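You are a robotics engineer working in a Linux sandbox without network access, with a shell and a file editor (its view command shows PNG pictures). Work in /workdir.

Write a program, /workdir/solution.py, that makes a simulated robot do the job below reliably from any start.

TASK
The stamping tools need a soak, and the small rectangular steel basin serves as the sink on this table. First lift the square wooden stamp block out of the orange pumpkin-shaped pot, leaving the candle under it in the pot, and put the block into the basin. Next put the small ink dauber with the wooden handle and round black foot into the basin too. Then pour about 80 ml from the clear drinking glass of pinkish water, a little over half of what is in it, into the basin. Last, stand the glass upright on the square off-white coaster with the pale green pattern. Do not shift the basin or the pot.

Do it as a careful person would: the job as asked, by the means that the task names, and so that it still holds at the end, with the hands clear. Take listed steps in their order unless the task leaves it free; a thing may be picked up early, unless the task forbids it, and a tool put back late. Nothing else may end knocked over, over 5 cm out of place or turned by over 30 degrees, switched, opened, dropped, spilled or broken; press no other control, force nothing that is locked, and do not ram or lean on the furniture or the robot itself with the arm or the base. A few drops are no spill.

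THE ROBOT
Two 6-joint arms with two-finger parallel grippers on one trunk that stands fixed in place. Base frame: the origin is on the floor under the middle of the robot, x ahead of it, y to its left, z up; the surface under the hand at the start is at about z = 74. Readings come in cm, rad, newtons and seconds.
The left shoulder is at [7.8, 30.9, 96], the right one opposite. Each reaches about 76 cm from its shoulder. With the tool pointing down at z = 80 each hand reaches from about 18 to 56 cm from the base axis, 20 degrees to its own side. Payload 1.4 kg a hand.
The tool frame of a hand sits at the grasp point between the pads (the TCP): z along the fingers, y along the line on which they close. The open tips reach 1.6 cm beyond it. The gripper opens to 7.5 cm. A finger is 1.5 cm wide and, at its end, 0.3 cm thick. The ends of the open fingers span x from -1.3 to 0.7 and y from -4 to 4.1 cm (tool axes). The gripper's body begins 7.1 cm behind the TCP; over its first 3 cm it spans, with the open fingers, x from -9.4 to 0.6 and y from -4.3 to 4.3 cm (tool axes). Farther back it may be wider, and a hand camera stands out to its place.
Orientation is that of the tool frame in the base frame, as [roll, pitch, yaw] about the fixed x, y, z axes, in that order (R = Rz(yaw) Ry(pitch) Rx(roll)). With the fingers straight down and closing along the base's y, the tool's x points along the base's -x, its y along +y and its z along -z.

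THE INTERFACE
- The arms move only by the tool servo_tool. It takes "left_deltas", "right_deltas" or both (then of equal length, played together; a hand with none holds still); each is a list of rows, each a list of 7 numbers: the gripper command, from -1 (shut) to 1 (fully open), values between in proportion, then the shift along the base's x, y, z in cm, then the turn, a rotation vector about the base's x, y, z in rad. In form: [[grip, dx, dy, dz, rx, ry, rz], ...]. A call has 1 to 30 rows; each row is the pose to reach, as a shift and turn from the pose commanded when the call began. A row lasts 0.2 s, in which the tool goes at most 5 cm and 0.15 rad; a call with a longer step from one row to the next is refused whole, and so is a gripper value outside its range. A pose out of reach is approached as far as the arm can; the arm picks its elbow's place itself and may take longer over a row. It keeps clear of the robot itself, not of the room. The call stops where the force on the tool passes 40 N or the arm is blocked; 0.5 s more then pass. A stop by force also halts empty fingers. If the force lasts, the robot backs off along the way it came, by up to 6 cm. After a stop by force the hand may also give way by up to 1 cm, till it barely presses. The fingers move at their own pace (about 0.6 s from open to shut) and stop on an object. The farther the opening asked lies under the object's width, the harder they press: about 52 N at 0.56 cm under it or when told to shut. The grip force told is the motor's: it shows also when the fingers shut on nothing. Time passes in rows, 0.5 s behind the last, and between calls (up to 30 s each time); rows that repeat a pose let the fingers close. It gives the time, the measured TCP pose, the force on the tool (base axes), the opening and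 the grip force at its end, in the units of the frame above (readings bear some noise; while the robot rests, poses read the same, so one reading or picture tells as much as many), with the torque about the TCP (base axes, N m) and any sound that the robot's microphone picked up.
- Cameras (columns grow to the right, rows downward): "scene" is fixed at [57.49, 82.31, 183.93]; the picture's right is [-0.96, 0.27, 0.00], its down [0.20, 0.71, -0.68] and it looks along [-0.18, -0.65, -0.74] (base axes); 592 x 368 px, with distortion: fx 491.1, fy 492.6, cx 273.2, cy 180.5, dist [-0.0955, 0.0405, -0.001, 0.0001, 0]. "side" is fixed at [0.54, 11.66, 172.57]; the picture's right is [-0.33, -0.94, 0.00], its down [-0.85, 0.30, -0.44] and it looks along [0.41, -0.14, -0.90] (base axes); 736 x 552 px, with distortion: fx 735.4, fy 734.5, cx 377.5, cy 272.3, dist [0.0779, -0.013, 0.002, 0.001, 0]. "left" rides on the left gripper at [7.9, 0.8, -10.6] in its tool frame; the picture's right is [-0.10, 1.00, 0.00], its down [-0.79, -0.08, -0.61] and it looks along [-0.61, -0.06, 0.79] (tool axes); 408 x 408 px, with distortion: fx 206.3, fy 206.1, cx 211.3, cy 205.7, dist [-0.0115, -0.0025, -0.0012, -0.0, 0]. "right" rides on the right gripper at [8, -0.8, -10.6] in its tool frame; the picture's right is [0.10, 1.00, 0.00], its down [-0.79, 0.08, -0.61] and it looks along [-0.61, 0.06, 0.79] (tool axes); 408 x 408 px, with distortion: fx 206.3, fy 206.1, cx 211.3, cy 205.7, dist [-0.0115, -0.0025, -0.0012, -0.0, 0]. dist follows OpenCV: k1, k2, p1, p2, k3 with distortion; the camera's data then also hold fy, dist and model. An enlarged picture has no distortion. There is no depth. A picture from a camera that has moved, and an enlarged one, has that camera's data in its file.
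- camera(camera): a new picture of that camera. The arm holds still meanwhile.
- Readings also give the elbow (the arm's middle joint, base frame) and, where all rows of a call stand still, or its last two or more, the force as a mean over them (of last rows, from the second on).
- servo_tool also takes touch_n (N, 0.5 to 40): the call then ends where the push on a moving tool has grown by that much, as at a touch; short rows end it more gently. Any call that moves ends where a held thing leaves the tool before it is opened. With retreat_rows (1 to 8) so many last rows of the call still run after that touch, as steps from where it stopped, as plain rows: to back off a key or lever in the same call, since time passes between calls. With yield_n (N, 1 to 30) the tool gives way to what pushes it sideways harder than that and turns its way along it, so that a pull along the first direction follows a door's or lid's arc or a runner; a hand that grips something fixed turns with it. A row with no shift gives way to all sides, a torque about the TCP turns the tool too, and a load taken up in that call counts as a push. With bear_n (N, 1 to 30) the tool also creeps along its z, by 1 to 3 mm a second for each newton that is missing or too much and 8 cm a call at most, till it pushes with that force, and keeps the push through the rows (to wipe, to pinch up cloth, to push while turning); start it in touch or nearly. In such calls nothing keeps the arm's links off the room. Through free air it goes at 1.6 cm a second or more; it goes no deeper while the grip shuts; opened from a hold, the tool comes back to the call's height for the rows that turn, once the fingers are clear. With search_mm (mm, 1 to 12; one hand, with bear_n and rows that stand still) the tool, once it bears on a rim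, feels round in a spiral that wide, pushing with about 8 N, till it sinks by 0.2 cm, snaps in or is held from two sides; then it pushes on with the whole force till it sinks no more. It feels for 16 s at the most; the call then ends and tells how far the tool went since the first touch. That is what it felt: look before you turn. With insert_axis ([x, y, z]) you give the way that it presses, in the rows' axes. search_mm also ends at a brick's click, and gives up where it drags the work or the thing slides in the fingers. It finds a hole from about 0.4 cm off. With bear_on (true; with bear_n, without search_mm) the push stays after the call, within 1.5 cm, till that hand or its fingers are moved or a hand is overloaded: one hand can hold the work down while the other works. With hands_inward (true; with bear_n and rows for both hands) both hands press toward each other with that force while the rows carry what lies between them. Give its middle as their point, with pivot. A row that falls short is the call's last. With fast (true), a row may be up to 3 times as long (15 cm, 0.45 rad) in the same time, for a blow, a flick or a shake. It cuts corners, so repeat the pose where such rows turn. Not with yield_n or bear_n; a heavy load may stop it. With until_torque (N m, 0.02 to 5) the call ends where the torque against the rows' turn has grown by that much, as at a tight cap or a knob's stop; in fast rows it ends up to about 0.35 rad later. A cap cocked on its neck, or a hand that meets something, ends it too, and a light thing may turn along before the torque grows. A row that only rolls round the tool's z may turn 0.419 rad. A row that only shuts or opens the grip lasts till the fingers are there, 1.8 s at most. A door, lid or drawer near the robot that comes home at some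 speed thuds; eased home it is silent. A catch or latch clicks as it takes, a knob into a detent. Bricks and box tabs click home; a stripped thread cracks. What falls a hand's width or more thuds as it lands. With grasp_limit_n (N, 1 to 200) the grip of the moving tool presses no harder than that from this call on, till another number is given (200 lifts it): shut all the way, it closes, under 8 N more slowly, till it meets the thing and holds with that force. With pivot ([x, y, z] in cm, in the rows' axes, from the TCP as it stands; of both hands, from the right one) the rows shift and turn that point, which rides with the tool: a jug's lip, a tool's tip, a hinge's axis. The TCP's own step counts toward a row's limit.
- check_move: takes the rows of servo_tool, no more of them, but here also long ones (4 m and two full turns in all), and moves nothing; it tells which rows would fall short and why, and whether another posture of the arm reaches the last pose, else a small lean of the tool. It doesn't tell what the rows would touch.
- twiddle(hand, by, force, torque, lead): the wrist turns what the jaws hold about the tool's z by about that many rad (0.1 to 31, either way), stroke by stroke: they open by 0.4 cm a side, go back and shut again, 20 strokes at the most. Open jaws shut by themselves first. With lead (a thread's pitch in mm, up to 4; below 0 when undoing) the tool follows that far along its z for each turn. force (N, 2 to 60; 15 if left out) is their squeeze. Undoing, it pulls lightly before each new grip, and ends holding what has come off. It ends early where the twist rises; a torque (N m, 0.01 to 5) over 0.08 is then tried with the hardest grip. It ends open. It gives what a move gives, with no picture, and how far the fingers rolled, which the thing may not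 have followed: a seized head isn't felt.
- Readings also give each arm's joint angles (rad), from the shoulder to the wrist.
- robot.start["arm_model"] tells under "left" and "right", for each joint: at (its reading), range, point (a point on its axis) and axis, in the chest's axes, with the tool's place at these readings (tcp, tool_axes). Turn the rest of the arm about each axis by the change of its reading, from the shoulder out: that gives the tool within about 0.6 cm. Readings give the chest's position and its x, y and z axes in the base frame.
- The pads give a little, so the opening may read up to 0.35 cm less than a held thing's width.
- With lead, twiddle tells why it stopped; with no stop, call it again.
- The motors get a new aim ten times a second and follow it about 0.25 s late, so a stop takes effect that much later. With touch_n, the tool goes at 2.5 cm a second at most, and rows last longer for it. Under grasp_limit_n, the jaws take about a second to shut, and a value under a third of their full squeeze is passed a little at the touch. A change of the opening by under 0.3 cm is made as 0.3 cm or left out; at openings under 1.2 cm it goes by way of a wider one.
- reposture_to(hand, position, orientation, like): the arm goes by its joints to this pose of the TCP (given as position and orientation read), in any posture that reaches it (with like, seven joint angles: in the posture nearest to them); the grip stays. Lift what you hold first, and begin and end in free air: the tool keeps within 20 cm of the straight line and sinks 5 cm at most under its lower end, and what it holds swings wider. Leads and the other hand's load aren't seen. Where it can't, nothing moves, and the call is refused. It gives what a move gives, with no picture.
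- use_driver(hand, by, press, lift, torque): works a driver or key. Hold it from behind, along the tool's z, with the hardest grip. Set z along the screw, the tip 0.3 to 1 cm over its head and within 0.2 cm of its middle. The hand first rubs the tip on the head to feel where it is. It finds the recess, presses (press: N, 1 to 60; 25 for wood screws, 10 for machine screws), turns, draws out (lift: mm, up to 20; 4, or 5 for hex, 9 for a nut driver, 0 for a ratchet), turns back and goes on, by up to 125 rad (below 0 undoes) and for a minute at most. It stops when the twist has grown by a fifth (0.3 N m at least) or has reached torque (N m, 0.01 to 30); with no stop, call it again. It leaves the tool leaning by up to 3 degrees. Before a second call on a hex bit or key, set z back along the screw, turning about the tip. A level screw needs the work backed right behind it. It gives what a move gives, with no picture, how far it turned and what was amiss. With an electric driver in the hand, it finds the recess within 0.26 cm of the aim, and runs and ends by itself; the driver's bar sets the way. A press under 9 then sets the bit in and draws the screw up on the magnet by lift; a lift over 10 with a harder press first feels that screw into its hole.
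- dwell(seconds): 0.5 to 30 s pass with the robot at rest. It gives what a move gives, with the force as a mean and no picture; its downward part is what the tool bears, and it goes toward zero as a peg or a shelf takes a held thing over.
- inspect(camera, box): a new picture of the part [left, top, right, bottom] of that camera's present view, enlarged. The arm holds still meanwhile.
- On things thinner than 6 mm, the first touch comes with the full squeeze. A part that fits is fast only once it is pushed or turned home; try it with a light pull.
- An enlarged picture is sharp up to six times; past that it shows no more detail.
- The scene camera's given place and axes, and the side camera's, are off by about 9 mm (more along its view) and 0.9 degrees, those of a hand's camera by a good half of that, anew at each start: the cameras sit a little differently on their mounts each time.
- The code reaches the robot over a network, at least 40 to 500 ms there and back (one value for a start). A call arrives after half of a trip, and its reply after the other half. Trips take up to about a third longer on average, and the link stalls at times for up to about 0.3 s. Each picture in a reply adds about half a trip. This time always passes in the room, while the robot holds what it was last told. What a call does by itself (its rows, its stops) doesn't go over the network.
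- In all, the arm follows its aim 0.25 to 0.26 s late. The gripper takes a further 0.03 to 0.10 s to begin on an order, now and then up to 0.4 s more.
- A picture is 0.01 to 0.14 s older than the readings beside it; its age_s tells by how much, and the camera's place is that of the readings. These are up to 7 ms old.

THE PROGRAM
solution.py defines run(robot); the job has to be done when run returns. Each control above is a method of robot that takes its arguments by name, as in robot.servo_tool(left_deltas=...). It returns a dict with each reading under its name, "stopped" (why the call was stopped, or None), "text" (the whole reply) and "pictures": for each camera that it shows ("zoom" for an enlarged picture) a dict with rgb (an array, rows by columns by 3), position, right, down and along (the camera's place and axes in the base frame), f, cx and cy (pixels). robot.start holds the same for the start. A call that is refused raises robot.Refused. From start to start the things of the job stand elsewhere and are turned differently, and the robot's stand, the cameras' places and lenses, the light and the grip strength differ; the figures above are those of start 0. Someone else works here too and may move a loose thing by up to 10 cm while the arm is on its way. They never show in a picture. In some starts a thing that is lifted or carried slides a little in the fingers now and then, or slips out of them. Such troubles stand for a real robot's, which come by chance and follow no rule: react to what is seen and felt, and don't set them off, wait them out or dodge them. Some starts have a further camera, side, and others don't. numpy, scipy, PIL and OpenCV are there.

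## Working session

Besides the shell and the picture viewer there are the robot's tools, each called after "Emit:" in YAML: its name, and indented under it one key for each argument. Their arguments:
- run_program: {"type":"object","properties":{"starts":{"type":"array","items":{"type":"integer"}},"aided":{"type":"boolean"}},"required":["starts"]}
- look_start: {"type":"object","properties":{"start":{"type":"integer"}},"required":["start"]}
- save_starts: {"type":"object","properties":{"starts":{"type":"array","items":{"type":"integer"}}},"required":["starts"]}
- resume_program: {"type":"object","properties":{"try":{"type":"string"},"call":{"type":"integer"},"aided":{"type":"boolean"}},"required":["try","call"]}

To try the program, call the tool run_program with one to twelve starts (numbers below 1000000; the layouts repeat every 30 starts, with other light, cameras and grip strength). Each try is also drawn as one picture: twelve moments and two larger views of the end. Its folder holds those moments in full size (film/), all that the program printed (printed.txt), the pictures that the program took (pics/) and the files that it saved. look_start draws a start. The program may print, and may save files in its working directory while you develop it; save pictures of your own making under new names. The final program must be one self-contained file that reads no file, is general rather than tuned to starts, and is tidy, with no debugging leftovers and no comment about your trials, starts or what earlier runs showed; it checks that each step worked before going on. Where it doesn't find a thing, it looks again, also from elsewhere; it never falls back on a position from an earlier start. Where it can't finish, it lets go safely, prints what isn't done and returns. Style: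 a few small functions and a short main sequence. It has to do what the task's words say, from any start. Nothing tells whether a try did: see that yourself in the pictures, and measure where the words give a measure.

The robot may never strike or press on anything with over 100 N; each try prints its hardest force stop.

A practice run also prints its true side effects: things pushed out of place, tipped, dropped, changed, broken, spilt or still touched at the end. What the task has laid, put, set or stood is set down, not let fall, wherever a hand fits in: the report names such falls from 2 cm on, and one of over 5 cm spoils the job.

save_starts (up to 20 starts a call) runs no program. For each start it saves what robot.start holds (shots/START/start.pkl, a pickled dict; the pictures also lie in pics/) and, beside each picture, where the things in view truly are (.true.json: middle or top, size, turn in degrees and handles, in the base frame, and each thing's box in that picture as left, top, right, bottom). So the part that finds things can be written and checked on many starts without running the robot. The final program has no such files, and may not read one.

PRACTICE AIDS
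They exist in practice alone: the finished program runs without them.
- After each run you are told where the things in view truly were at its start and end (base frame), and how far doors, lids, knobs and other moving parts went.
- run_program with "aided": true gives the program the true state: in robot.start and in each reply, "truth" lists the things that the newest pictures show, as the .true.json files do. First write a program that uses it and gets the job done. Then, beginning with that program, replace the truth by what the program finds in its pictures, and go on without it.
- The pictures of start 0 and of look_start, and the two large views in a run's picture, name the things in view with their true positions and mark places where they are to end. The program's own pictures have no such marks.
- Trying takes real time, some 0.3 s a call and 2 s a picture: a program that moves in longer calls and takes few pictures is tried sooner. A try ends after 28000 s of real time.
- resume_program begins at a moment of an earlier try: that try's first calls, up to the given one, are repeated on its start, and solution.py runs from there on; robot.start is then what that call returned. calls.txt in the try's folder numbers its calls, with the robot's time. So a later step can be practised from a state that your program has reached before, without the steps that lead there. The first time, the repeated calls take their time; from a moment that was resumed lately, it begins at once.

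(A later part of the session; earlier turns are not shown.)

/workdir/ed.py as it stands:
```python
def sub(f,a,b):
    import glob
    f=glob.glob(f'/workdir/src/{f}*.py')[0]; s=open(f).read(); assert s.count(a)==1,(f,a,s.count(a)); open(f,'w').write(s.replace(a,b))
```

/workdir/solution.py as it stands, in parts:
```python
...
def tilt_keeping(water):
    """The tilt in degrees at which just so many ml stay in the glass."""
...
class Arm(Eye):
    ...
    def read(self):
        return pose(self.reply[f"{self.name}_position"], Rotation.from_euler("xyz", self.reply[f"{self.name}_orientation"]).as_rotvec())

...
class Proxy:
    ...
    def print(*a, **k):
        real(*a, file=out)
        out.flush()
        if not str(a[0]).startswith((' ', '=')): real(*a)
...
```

View /workdir/runs/023_start53/film.png

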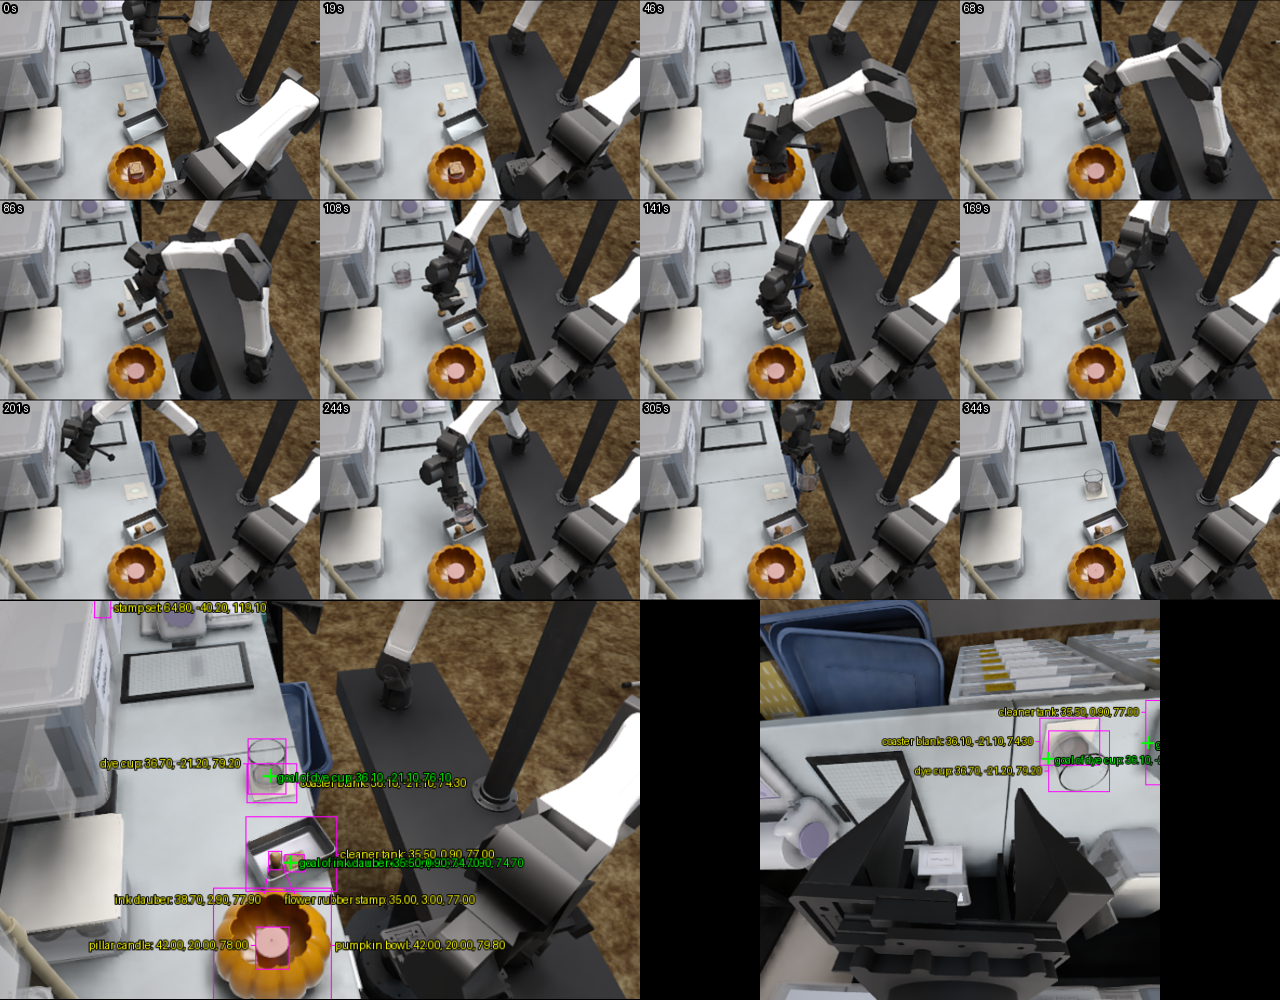

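```bash
cd /workdir && cat > p1.py <<'E'
import glob,re,numpy as np,importlib.util,sys
src=open('solution.py').read().split('# DEV APPENDIX')[0]
exec(src)
rows=[]
for d in sorted(glob.glob('runs/01[5-9]_*')+glob.glob('runs/02*_*')):
    try: t=open(d+'/printed.txt').read()
    except: continue
    ws=[float(x) for x in re.findall(r'^water (\d+)',t,re.M)]
    ts=[(float(a),float(b)) for a,b in re.findall(r'^tilt ([\d.]+) -> ([\d.]+)',t,re.M)]
    if len(ws)==len(ts)+1 and ts:
        offs=[b-tilt_keeping(w) for (a,b),w in zip(ts,ws[1:])]
        print(d[5:],ws,[b for a,b in ts],'offs',np.round(offs,1),'poured',ws[0]-ws[-1])
        if len(offs)>1: rows.append(offs[:2])
rows=np.array(rows); print(len(rows),rows.mean(0),rows.std(0),np.polyfit(rows[:,0],rows[:,1],1), (rows[:,1]-rows[:,0]).std())
print([ (w,round(float(tilt_keeping(w)),1)) for w in (40,50,60,70,80,140)])
E
python p1.py
```

```text
015_start16 [138.0, 74.0, 54.0] [64.1, 67.9] offs [1.9 1. ] poured 84.0
015_start19 [146.0, 86.0, 65.0] [61.8, 66.3] offs [2.1 2. ] poured 81.0
015_start21 [144.0, 82.0, 65.0] [62.0, 65.9] offs [1.5 1.6] poured 79.0
015_start22 [146.0, 79.0, 63.0] [61.8, 64.9] offs [0.6 0.2] poured 83.0
015_start24 [148.0, 80.0, 62.0] [61.5, 64.1] offs [ 0.5 -0.9] poured 86.0
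015_start25 [144.0, 76.0, 60.0] [62.4, 65.4] offs [ 0.6 -0. ] poured 84.0
016_start16 [144.0, 80.0] [62.4] offs [1.4] poured 64.0
016_start19 [143.0, 83.0, 60.0] [62.0, 66.1] offs [1.7 0.7] poured 83.0
016_start24 [144.0, 88.0, 60.0] [62.1, 67.3] offs [2.8 1.9] poured 84.0
018_start31 [141.0, 72.0, 55.0] [62.4, 65.2] offs [-0.3 -1.4] poured 86.0
018_start33 [130.0, 67.0, 50.0] [65.8, 69.6] offs [2.  1.7] poured 80.0
018_start35 [133.0, 66.0, 55.0] [64.6, 67.3] offs [0.6 0.7] poured 78.0
018_start37 [132.0, 53.0] [64.7] offs [-2.4] poured 79.0
019_start31 [132.0, 61.0, 45.0] [64.8, 67.4] offs [-0.4 -1.8] poured 87.0
019_start33 [136.0, 70.0, 63.0, 63.0, 54.0] [63.8, 66.5, 67.8, 70.1] offs [0.7 1.8 3.1 3.2] poured 82.0
019_start35 [140.0, 55.0] [63.1] offs [-3.5] poured 85.0
020_start41 [140.0, 73.0, 64.0] [63.0, 65.8] offs [0.5 1.3] poured 76.0
020_start42 [141.0, 73.0, 57.0] [63.3, 66.5] offs [0.8 0.4] poured 84.0
020_start43 [138.0, 69.0, 55.0] [63.5, 66.0] offs [ 0.1 -0.6] poured 83.0
020_start44 [140.0, 63.0] [63.2] offs [-1.5] poured 77.0
020_start45 [141.0, 67.0, 61.0] [62.7, 64.3] offs [-1.1 -0.9] poured 80.0
020_start46 [141.0, 79.0, 63.0] [62.9, 67.2] offs [1.7 2.5] poured 78.0
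020_start47 [140.0, 67.0, 60.0] [63.2, 64.9] offs [-0.6 -0.5] poured 80.0
020_start48 [138.0, 72.0, 58.0] [63.9, 67.1] offs [1.2 1.2] poured 80.0
020_start49 [140.0, 70.0, 63.0] [63.7, 66.5] offs [0.6 1.8] poured 77.0
023_start40 [130.0, 73.0, 61.0, 54.0] [59.9, 64.0, 63.1] offs [-2.6 -1.2 -3.8] poured 76.0
023_start50 [135.0, 67.0, 57.0] [64.2, 67.2] offs [0.4 1.1] poured 78.0
023_start51 [138.0, 76.0, 57.0] [63.4, 67.3] offs [1.6 1.2] poured 81.0
023_start52 [138.0, 72.0, 58.0] [64.0, 67.5] offs [1.3 1.6] poured 80.0
023_start53 [132.0, 74.0, 44.0] [65.2, 70.7] offs [3.  1.3] poured 88.0
023_start54 [141.0, 79.0, 60.0] [62.0, 66.2] offs [0.8 0.8] poured 81.0
023_start55 [140.0, 77.0, 57.0] [63.0, 67.2] offs [1.4 1.1] poured 83.0
023_start56 [143.0, 72.0, 63.0] [62.8, 65.0] offs [0.1 0.3] poured 80.0
29 [0.8072782  0.64439026] [1.13294104 1.11921931] [0.75091879 0.03818989] 0.7800740623203773
[(40, 70.5), (50, 67.9), (60, 65.4), (70, 63.1), (80, 61.0), (140, 49.6)]
```

```bash
cd /workdir && awk '/== pour/{p=1} p' runs/023_start40/log.txt | grep -v -e take -e held | sed 's/fix\[.*//' | awk '/== water_held/{p=1} p' | head -70 | cut -c1-190
```

```text
(no output)
```

```bash
cd /workdir && for d in runs/023_*; do echo $d; grep -h -e '!!' -e 'verify failed' -e Setback $d/log.txt | cut -c1-200 | head -8; done
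```

```text
runs/023_start40
   !! 131 | stops so far: 1 stopped in row 14 (right hand): the arm was blocked; the commanded pose is now the measured one
   !! 132 | stops so far: 2 stopped in row 6 (right hand): the arm was blocked; the commanded pose is now the measured one
   !! 136 | stops so far: 3 stopped in row 5 (right hand): the arm was blocked; the commanded pose is now the measured one
   !! 139 | stops so far: 4 stopped in row 5 (right hand): the arm was blocked; the commanded pose is now the measured one
   !! 152 | stops so far: 5 stopped in row 6 (right hand): the arm was blocked; the commanded pose is now the measured one
   !! 155 | stops so far: 6 stopped in row 4 (right hand): the arm was blocked; the commanded pose is now the measured one
   !! 158 | stops so far: 7 stopped in row 4 (right hand): the arm was blocked; the commanded pose is now the measured one
   !! 174 | stops so far: 8 stopped in row 5 (right hand): the arm was blocked; the commanded pose is now the measured one
runs/023_start50
runs/023_start51
runs/023_start52
runs/023_start53
   !! 184 | right hand out of reach, approached as far as the arm can: row 10 (row 10: joint 4 at its end (1 is at the shoulder); short by 0.4 cm and 0.0 rad)
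runs/023_start54
runs/023_start55
runs/023_start56
```

```bash
cd /workdir && grep -v -e take -e held runs/023_start40/log.txt | sed 's/fix\[.*//' | awk '/^  12[0-9] /{p=1} p' | head -64 | cut -c1-170
```

```text
  120 t207 r 16 ( 48.8  -5.8  90.5 h  76 p 29) -> ( 48.3  -5.8  90.8 h  75 p 29) d[-0.49 -0.05  0.33] w0.47 F[ 0. -0. -1.] 
     122 r   basin   0.53 ( 44.9  -4.7  73.6 y-156 t  2) true( 45.5  -4.9  74.0 y-155 t  0)
     126 fit 0.79 moved 0.62 1.5 rim [-0.65  3.62 -0.8 ] pitch 27.2 roll 0.0 ( 44.8  -4.6  82.7 y-106 t  2) true( 45.5  -4.8  82.5 y 155 t  0)
water 130 (0.87)
== tip  cpu 45
  127 t215 r  1 ( 48.7  -5.7  91.1 h  75 p 27) -> ( 48.6  -5.7  90.6 h  75 p 27) d[-0.08  0.03 -0.49] w0.47 F[-10.  -4.  -6.] 
  128 t216 r  4 ( 48.7  -5.7  92.4 h  75 p 31) -> ( 48.6  -5.8  91.7 h  75 p 29) d[-0.16 -0.11 -0.78] w0.47 F[ 7.  3. -3.] 
  129 t218 r  5 ( 48.4  -5.7  93.5 h  74 p 40) -> ( 48.0  -5.8  92.8 h  75 p 38) d[-0.41 -0.08 -0.72] w0.46 F[ 0.  0. -4.] 
  130 t220 r  6 ( 47.2  -5.6  93.9 h  71 p 55) -> ( 47.3  -5.6  93.3 h  74 p 53) d[ 0.09 -0.02 -0.64] w0.46 F[ 3.  2. -7.] 
   !! 131 | stops so far: 1 stopped in row 14 (right hand): the arm was blocked; the commanded pose is now the measured one
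  131 t224 r 14 ( 45.6  -5.4  93.3 h  65 p 70) -> ( 45.0  -5.6  91.6 h  74 p 65) d[-0.57 -0.17 -1.65] w0.46 F[ 0.  1. -1.] 
   !! 132 | stops so far: 2 stopped in row 6 (right hand): the arm was blocked; the commanded pose is now the measured one
  132 t226 r  5 ( 45.8  -5.4  93.4 h  66 p 68) -> ( 44.8  -6.0  90.6 h  75 p 62) d[-0.95 -0.52 -2.79] w0.46 F[-0.  0. -1.] 
  133 t228 r  5 ( 46.1  -5.5  93.5 h  67 p 66) -> ( 46.0  -5.3  92.7 h  70 p 64) d[-0.09  0.19 -0.86] w0.46 F[ 2.  1. -4.] 
  134 t230 r  5 ( 45.9  -5.5  93.5 h  67 p 67) -> ( 46.1  -5.4  93.1 h  68 p 66) d[ 0.17  0.03 -0.38] w0.46 F[ 3.  1. -4.] 
  135 t232 r  5 ( 45.8  -5.4  93.4 h  66 p 68) -> ( 46.0  -5.5  93.6 h  65 p 69) d[ 0.14 -0.07  0.27] w0.46 F[ 4.  3. -4.] 
   !! 136 | stops so far: 3 stopped in row 5 (right hand): the arm was blocked; the commanded pose is now the measured one
  136 t234 r  5 ( 45.5  -5.4  93.2 h  65 p 70) -> ( 44.8  -6.1  91.4 h  71 p 65) d[-0.78 -0.65 -1.79] w0.46 F[ 0.  0. -1.] 
  137 t236 r  5 ( 45.7  -5.4  93.3 h  66 p 68) -> ( 45.7  -5.4  93.0 h  67 p 68) d[-0.07  0.07 -0.38] w0.46 F[-0.  0. -2.] 
  138 t237 r  5 ( 45.6  -5.4  93.2 h  65 p 70) -> ( 45.8  -5.3  93.4 h  65 p 70) d[0.2  0.07 0.17] w0.46 F[ 1. -0. -0.] 
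   !! 139 | stops so far: 4 stopped in row 5 (right hand): the arm was blocked; the commanded pose is now the measured one
  139 t240 r  5 ( 45.4  -5.4  93.1 h  64 p 71) -> ( 44.7  -6.0  90.8 h  72 p 66) d[-0.63 -0.57 -2.31] w0.46 F[ 0.  1. -1.] 
  140 t242 r  9 ( 45.8  -5.4  93.4 h  66 p 68) -> ( 45.4  -5.5  91.9 h  69 p 67) d[-0.38 -0.03 -1.42] w0.46 F[ 1.  0. -7.] 
  141 t246 r 14 ( 48.6  -5.7  93.1 h  74 p 36) -> ( 48.5  -5.9  94.9 h  71 p 37) d[-0.08 -0.22  1.76] w0.46 F[-6. -4. -6.] 
  142 t248 r  8 ( 48.7  -5.7  91.1 h  75 p 27) -> ( 49.2  -5.7  91.6 h  74 p 28) d[0.54 0.03 0.5 ] w0.46 F[-11.  -5.  -6.] 
  143 t249 r  1 ( 48.7  -5.7  91.1 h  75 p 27) -> ( 48.8  -5.8  91.3 h  75 p 28) d[ 0.13 -0.06  0.19] w0.46 F[-11.  -4.  -5.] 
tilt 64.8 -> 59.9
     147 fit 0.80 moved 0.07 0.5 rim [-0.66  3.64 -0.79] pitch 27.4 roll -0.1 ( 45.4  -4.7  83.1 y-106 t  0) true( 46.2  -4.8  82.8 y 155 t  1)
water 73 (0.90)
== tip  cpu 46
  148 t255 r  1 ( 48.7  -5.8  91.1 h  75 p 27) -> ( 48.8  -5.7  91.2 h  75 p 27) d[0.1  0.06 0.17] w0.46 F[ 5.  3. -2.] 
  149 t256 r  4 ( 48.8  -5.8  92.4 h  75 p 32) -> ( 48.3  -6.0  91.1 h  75 p 30) d[-0.41 -0.2  -1.33] w0.46 F[ 8.  4. -3.] 
  150 t258 r  5 ( 48.4  -5.7  93.5 h  74 p 40) -> ( 48.1  -5.7  93.1 h  75 p 39) d[-0.3   0.03 -0.38] w0.46 F[ 6.  4. -2.] 
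  151 t261 r 10 ( 46.2  -5.5  93.6 h  67 p 65) -> ( 46.5  -5.2  93.3 h  72 p 63) d[ 0.26  0.33 -0.27] w0.46 F[ 4.  3. -3.] 
   !! 152 | stops so far: 5 stopped in row 6 (right hand): the arm was blocked; the commanded pose is now the measured one
  152 t264 r  6 ( 45.6  -5.4  93.2 h  64 p 70) -> ( 45.0  -6.0  91.4 h  72 p 66) d[-0.54 -0.54 -1.87] w0.46 F[ 0. -1. -1.] 
  153 t266 r  5 ( 45.7  -5.5  93.3 h  65 p 69) -> ( 45.6  -5.5  92.3 h  68 p 67) d[-0.18 -0.03 -1.02] w0.46 F[ 1.  0. -4.] 
  154 t267 r  5 ( 45.6  -5.4  93.3 h  65 p 70) -> ( 45.9  -5.3  93.4 h  64 p 70) d[0.21 0.13 0.09] w0.46 F[ 2.  2. -4.] 
   !! 155 | stops so far: 6 stopped in row 4 (right hand): the arm was blocked; the commanded pose is now the measured one
  155 t269 r  4 ( 45.4  -5.4  93.1 h  63 p 71) -> ( 44.7  -6.0  91.3 h  71 p 67) d[-0.69 -0.58 -1.86] w0.46 F[-0.  0. -1.] 
  156 t271 r  5 ( 45.6  -5.4  93.3 h  64 p 70) -> ( 45.4  -5.5  92.4 h  67 p 69) d[-0.17 -0.05 -0.85] w0.46 F[-0. -0. -3.] 
  157 t273 r  5 ( 45.5  -5.4  93.2 h  64 p 71) -> ( 45.7  -5.3  93.4 h  63 p 72) d[0.27 0.12 0.23] w0.46 F[ 1.  0. -2.] 
   !! 158 | stops so far: 7 stopped in row 4 (right hand): the arm was blocked; the commanded pose is now the measured one
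  158 t275 r  4 ( 45.3  -5.4  93.1 h  62 p 72) -> ( 44.7  -5.9  91.1 h  70 p 68) d[-0.64 -0.47 -1.98] w0.46 F[ 1.  1. -1.] 
  159 t277 r  5 ( 45.5  -5.4  93.2 h  64 p 71) -> ( 45.3  -5.5  92.0 h  67 p 69) d[-0.21 -0.03 -1.15] w0.46 F[ 1.  1. -5.] 
  160 t278 r  5 ( 45.4  -5.4  93.1 h  63 p 71) -> ( 45.5  -5.3  93.2 h  63 p 71) d[0.11 0.14 0.03] w0.46 F[ 0.  0. -4.] 
  161 t281 r  9 ( 45.4  -5.4  93.2 h  63 p 71) -> ( 45.5  -5.3  93.2 h  63 p 71) d[0.09 0.14 0.06] w0.46 F[ 2.  2. -4.] 
  162 t285 r 15 ( 48.6  -5.7  93.1 h  74 p 36) -> ( 48.2  -6.4  94.4 h  70 p 38) d[-0.42 -0.61  1.3 ] w0.46 F[-4. -3. -5.] 
  163 t287 r  8 ( 48.7  -5.8  91.1 h  75 p 27) -> ( 49.2  -5.7  91.8 h  74 p 28) d[0.47 0.04 0.73] w0.46 F[-2. -1. -3.] 
  164 t288 r  1 ( 48.7  -5.8  91.1 h  75 p 27) -> ( 48.9  -5.8  91.2 h  75 p 28) d[ 0.15 -0.03  0.17] w0.46 F[-10.  -3.  -5.] 
tilt 65.3 -> 64.0
     168 fit 0.79 moved 0.06 0.3 rim [-0.67  3.62 -0.85] pitch 27.3 roll -0.4 ( 45.4  -4.6  83.1 y-107 t  1) true( 46.2  -4.7  82.8 y 155 t  1)
water 61 (0.82)
== tip  cpu 47
  169 t294 r  1 ( 48.7  -5.8  91.1 h  75 p 27) -> ( 48.8  -5.8  91.1 h  75 p 27) d[0.15 0.03 0.  ] w0.46 F[ 2.  1. -2.] 
  170 t295 r  4 ( 48.7  -5.8  92.4 h  74 p 32) -> ( 48.3  -6.0  91.2 h  75 p 29) d[-0.39 -0.19 -1.18] w0.46 F[ 0. -0. -4.] 
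  171 t297 r  5 ( 48.4  -5.7  93.5 h  73 p 40) -> ( 48.1  -5.8  93.0 h  75 p 39) d[-0.24 -0.01 -0.47] w0.46 F[ 6.  4. -3.] 
  172 t300 r 10 ( 45.9  -5.5  93.4 h  66 p 67) -> ( 46.2  -5.0  93.7 h  70 p 67) d[0.23 0.48 0.23] w0.46 F[ 4.  3. -2.] 
  173 t301 r  5 ( 45.4  -5.4  93.1 h  63 p 72) -> ( 45.6  -5.4  93.1 h  63 p 72) d[ 0.21  0.06 -0.  ] w0.46 F[ 3.  2. -2.] 
   !! 174 | stops so far: 8 stopped in row 5 (right hand): the arm was blocked; the commanded pose is now the measured one
  174 t304 r  5 ( 45.2  -5.4  92.9 h  61 p 74) -> ( 44.5  -5.9  90.8 h  70 p 69) d[-0.66 -0.44 -2.1 ] w0.46 F[ 0.  0. -2.] 
  175 t305 r  4 ( 45.3  -5.4  93.1 h  62 p 72) -> ( 45.1  -5.5  91.9 h  66 p 71) d[-0.22 -0.03 -1.2 ] w0.46 F[ 2.  1. -5.] 
  176 t307 r  5 ( 45.2  -5.4  93.0 h  62 p 73) -> ( 45.4  -5.3  93.5 h  60 p 74) d[0.2  0.17 0.5 ] w0.46 F[ 1.  2. -2.] 
   !! 177 | stops so far: 9 stopped in row 3 (right hand): the arm was blocked; the commanded pose is now the measured one
```

View /workdir/runs/023_start40/film.png

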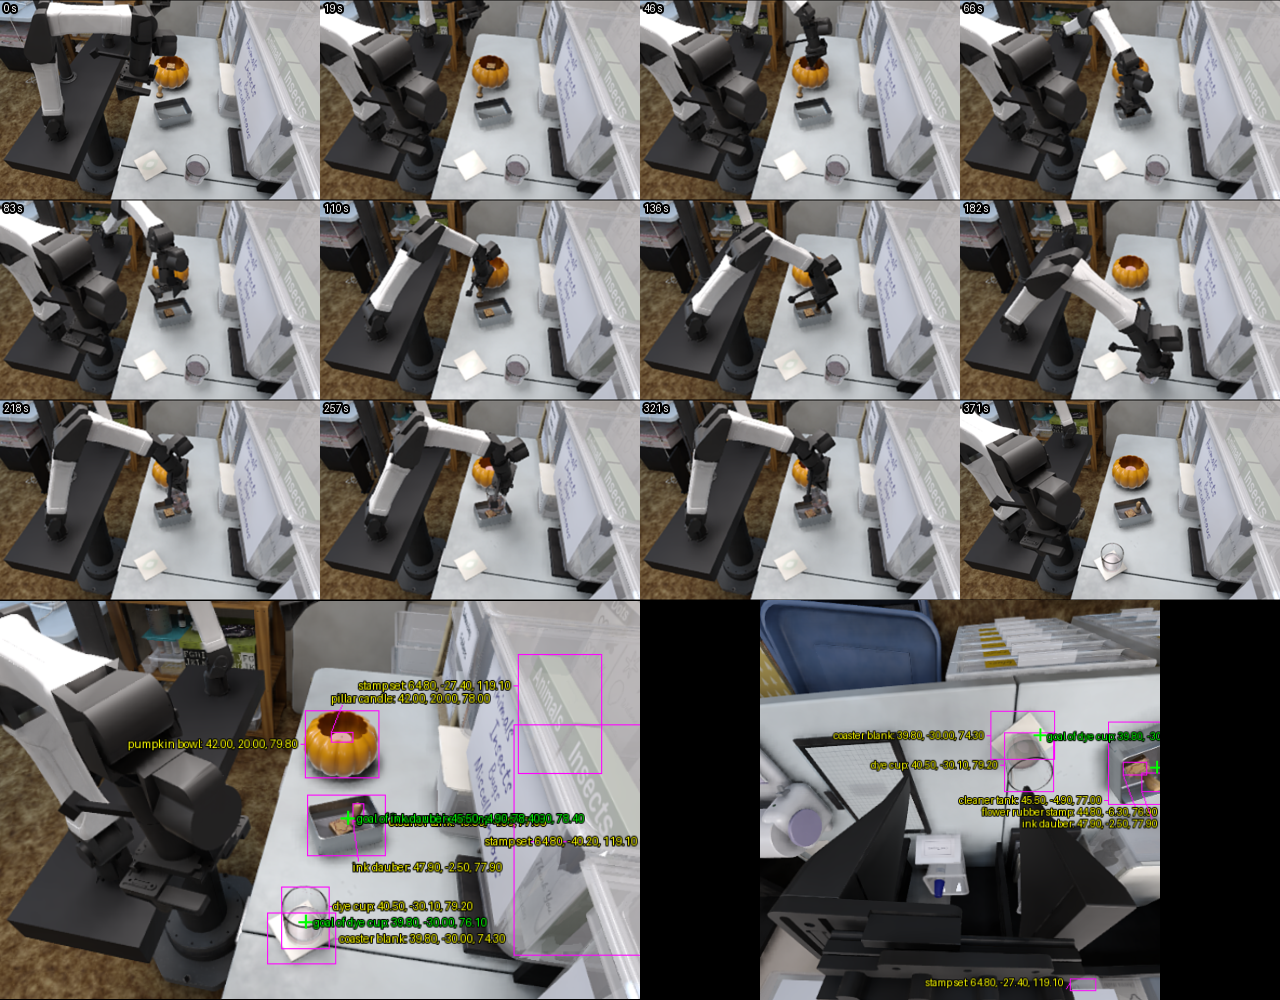

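```bash
cd /workdir && cat h5.py | head -30; python h5.py 023_54 023_52 2>&1 | tail -20
```

```text
from lv import *
for r in sys.argv[1:]:
    last=None;o=r
    for e in load(r):
        t=e['truth'].get(NAMES['basin'])
        if t:
            p=np.array(t['centre'][:2])
            if last is not None and np.linalg.norm(p-last[0])>0.06: o+=f" | moved {(p-last[0]).round(2)} between {last[1]} and {e['n']} ({e['step']})"
            last=p,e['n']
    print(o)
023_54 | moved [0.  0.2] between 52 and 63 (set_down )
023_52 | moved [-0.1  0. ] between 45 and 60 (set_down )
```

```bash
cd /workdir && grep -v -e take runs/023_start54/log.txt | sed 's/fix\[.*//' | awk '/^ +4[4-9] /{p=1} /^ +6[5-9] /{exit} p' | cut -c1-170
```

```text
  44 t68 l  2 ( 46.9  14.8  87.7 h   0 p 35) -> ( 46.9  14.8  87.6 h   0 p 35) d[ 0.01  0.   -0.04] w3.92 F[-0.  0. -3.] 
  45 t69 l  2 ( 46.9  14.8  89.4 h   0 p 35) -> ( 46.8  14.9  89.4 h   0 p 35) d[-0.06  0.02  0.03] w3.92 F[-3.  2. -3.] 
== approach basin cpu 13
  46 t73 l 13 ( 47.9  -0.5  96.5 h -20 p 35) -> ( 48.4  -0.5  97.8 h -20 p 37) d[0.48 0.02 1.31] w3.92 F[ 1. -0.  1.] 
     48 held block ( 49.0  -0.6  95.6 y 160 t  1) true( 48.5  -0.3  95.4 y -20 t  1)
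     48 l   basin   0.77 ( 58.4  -4.5  74.0 y 163 t  1) true( 58.1  -4.0  74.0 y -17 t  0)
     48 l   basin   0.77 ( 58.5  -4.5  73.9 y 163 t  1) true( 58.1  -4.0  74.0 y -17 t  0)
     49 l Z basin   0.78 ( 58.7  -4.6  74.0 y -17 t  1) true( 58.1  -4.0  74.0 y -17 t  0)
  50 t81 l 17 ( 56.3  -3.6  84.5 h -20 p 35) -> ( 56.0  -4.0  84.4 h -20 p 35) d[-0.31 -0.42 -0.09] w3.92 F[-11.   8.  -2.] 
     52 held block ( 56.6  -4.1  82.2 y 160 t  0) true( 56.2  -4.0  82.0 y -20 t  0)
     52 l   basin   0.77 ( 58.3  -4.1  74.3 y -17 t  1) true( 58.1  -4.0  74.0 y -17 t  0)
== set_down  cpu 16
  53 t84 l  5 ( 56.3  -3.6  80.0 h -20 p 35) -> ( 56.4  -3.7  80.6 h -20 p 35) d[ 0.13 -0.13  0.56] w3.92 F[ 1. -1.  2.] 
  54 t86 l  3 ( 56.3  -3.6  78.3 h -20 p 35) -> ( 56.3  -3.5  78.1 h -20 p 35) d[ 0.03  0.07 -0.18] w3.92 F[-2.  1.  0.] 
  55 t86 l  1 ( 56.3  -3.6  77.5 h -20 p 35) -> ( 56.3  -3.5  77.4 h -20 p 35) d[-0.01  0.06 -0.08] w3.92 F[ 2. -2.  1.] 
  56 t88 l  1 ( 56.3  -3.6  76.8 h -20 p 35) -> ( 56.4  -3.7  76.9 h -20 p 35) d[ 0.08 -0.07  0.03] w3.92 F[ 5. -4. -0.] 
  57 t89 l  2 ( 56.4  -3.7  76.9 h -20 p 35) -> ( 56.4  -3.7  76.9 h -20 p 35) d[ 0.05 -0.02 -0.01] w4.91 F[-2.  1.  2.] 
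  58 t91 l  7 ( 56.4  -3.7  84.9 h -20 p 35) -> ( 55.9  -3.3  82.8 h -20 p 34) d[-0.52  0.4  -2.03] w4.91 F[ 1. -0. -2.] 
  59 t92 l  2 ( 56.4  -3.7  84.9 h -20 p 35) -> ( 56.6  -3.7  85.5 h -20 p 36) d[ 0.17 -0.03  0.61] w4.91 F[-4.  2. -1.] 
  60 t95 l 10 ( 52.8  -5.5  87.5 h -20 p 36) -> ( 53.0  -5.6  88.8 h -20 p 37) d[ 0.23 -0.06  1.27] w7.51 F[-8.  6. -1.] 
  61 t98 l  7 ( 48.3  -0.7  93.2 h -20 p 26) -> ( 48.1  -0.8  93.0 h -20 p 26) d[-0.19 -0.02 -0.17] w7.51 F[-8.  6. -2.] 
     63 l   coaster 0.77 ( 49.7 -17.0  74.1 y   1 t  1) true( 49.4 -17.1  74.0 y   0 t  0)
     63 l   basin   0.77 ( 58.2  -3.8  73.8 y 162 t  1) true( 58.1  -3.8  74.0 y -18 t  0)
     63 l   basin   0.77 ( 58.2  -3.8  73.8 y 162 t  1) true( 58.1  -3.8  74.0 y -18 t  0)
     64 l Z basin   0.77 ( 58.3  -3.8  73.9 y 163 t  1) true( 58.1  -3.8  74.0 y -18 t  0)
     63 l   block   0.38 ( 57.6  -3.9  74.5 y -21 t  3) true( 56.9  -3.4  74.9 y -21 t  3)
     63 l   block   0.39 ( 57.7  -3.9  74.5 y -21 t  3) true( 56.9  -3.4  74.9 y -21 t  3)
```

```bash
cd /workdir && awk '/== close_on glass/{p=1} p' runs/023_start52/log.txt | awk '/ fit /{print substr($0,1,100)} /^==/{print} / w0\./{match($0,/w0\.[0-9]+/); w=substr($0,RSTART,RLENGTH); if(w!=l){print substr($0,1,52), w}; l=w}' | head -50
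```

```text
== close_on glass cpu 47
     118 fit 0.71 moved 0.19 2.3 rim [-0.32  3.45 -0.99] pitch 57.4 roll -0.1 ( 58.7 -16.6  74.2 y 1
  119 t200 l  2 ( 55.9 -18.8  82.6 h -60 p 60) -> (  w0.72
     128 fit 0.75 moved 0.67 3.3 rim [-0.34  3.43 -0.61] pitch 57.2 roll 1.8 ( 59.2 -17.5  78.0 y 17
== approach basin cpu 48
  129 t216 l 30 ( 50.8   8.7  98.7 h  -5 p 46) -> (  w0.53
  135 t227 l 24 ( 59.0  -1.0  91.4 h  -5 p 57) -> (  w0.43
== water_held  cpu 53
     142 fit 0.79 moved 2.81 13.5 rim [-0.06  3.51  0.25] pitch 43.6 roll 2.7 ( 62.1   2.0  82.5 y-1
== tip  cpu 54
  148 t245 l  4 ( 58.3   3.0  93.7 h -11 p 73) -> (  w0.41
== water_held  cpu 54
     156 fit 0.78 moved 0.14 0.4 rim [-0.13  3.67  0.35] pitch 43.6 roll 3.2 ( 59.3   2.4  83.1 y-13
== tip  cpu 55
  160 t264 l 10 ( 58.2   2.2  94.2 h -10 p 69) -> (  w0.38
  164 t274 l 16 ( 58.3  -0.8  94.1 h  -6 p 48) -> (  w0.36
== water_held  cpu 55
     170 fit 0.80 moved 0.39 2.5 rim [-0.07  3.68  0.46] pitch 40.9 roll 3.3 ( 59.4   2.3  82.9 y-13
== onto_coaster  cpu 55
== pick_up glass cpu 55
== approach coaster cpu 55
== set_down  cpu 57
     181 fit 0.79 moved 0.11 1.3 rim [-0.06  3.79  0.48] pitch 40.7 roll 4.4 ( 40.4 -20.7  78.1 y 15
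== let_go  cpu 58
```

```bash
cd /workdir && rm -rf src_old4 && cp -r src src_old4 && python -m black --version; python -m yapf --version; python -m pyflakes --version; python -m autopep8 --version; for f in src/[1-6]*.py; do echo $f $(awk 'length>120' $f | wc -l); done; cat ed.py
```

```text
src/10_geometry.py 0
src/15_joints.py 1
src/20_vision.py 11
src/25_water.py 3
src/30_world.py 5
src/40_plan.py 10
src/50_arm.py 2
src/60_steps.py 4
def sub(f,a,b):
    import glob
    f=glob.glob(f'/workdir/src/{f}*.py')[0]; s=open(f).read(); assert s.count(a)==1,(f,a,s.count(a)); open(f,'w').write(s.replace(a,b))
python3.13: No module named black
python3.13: No module named yapf
python3.13: No module named pyflakes
python3.13: No module named autopep8
```

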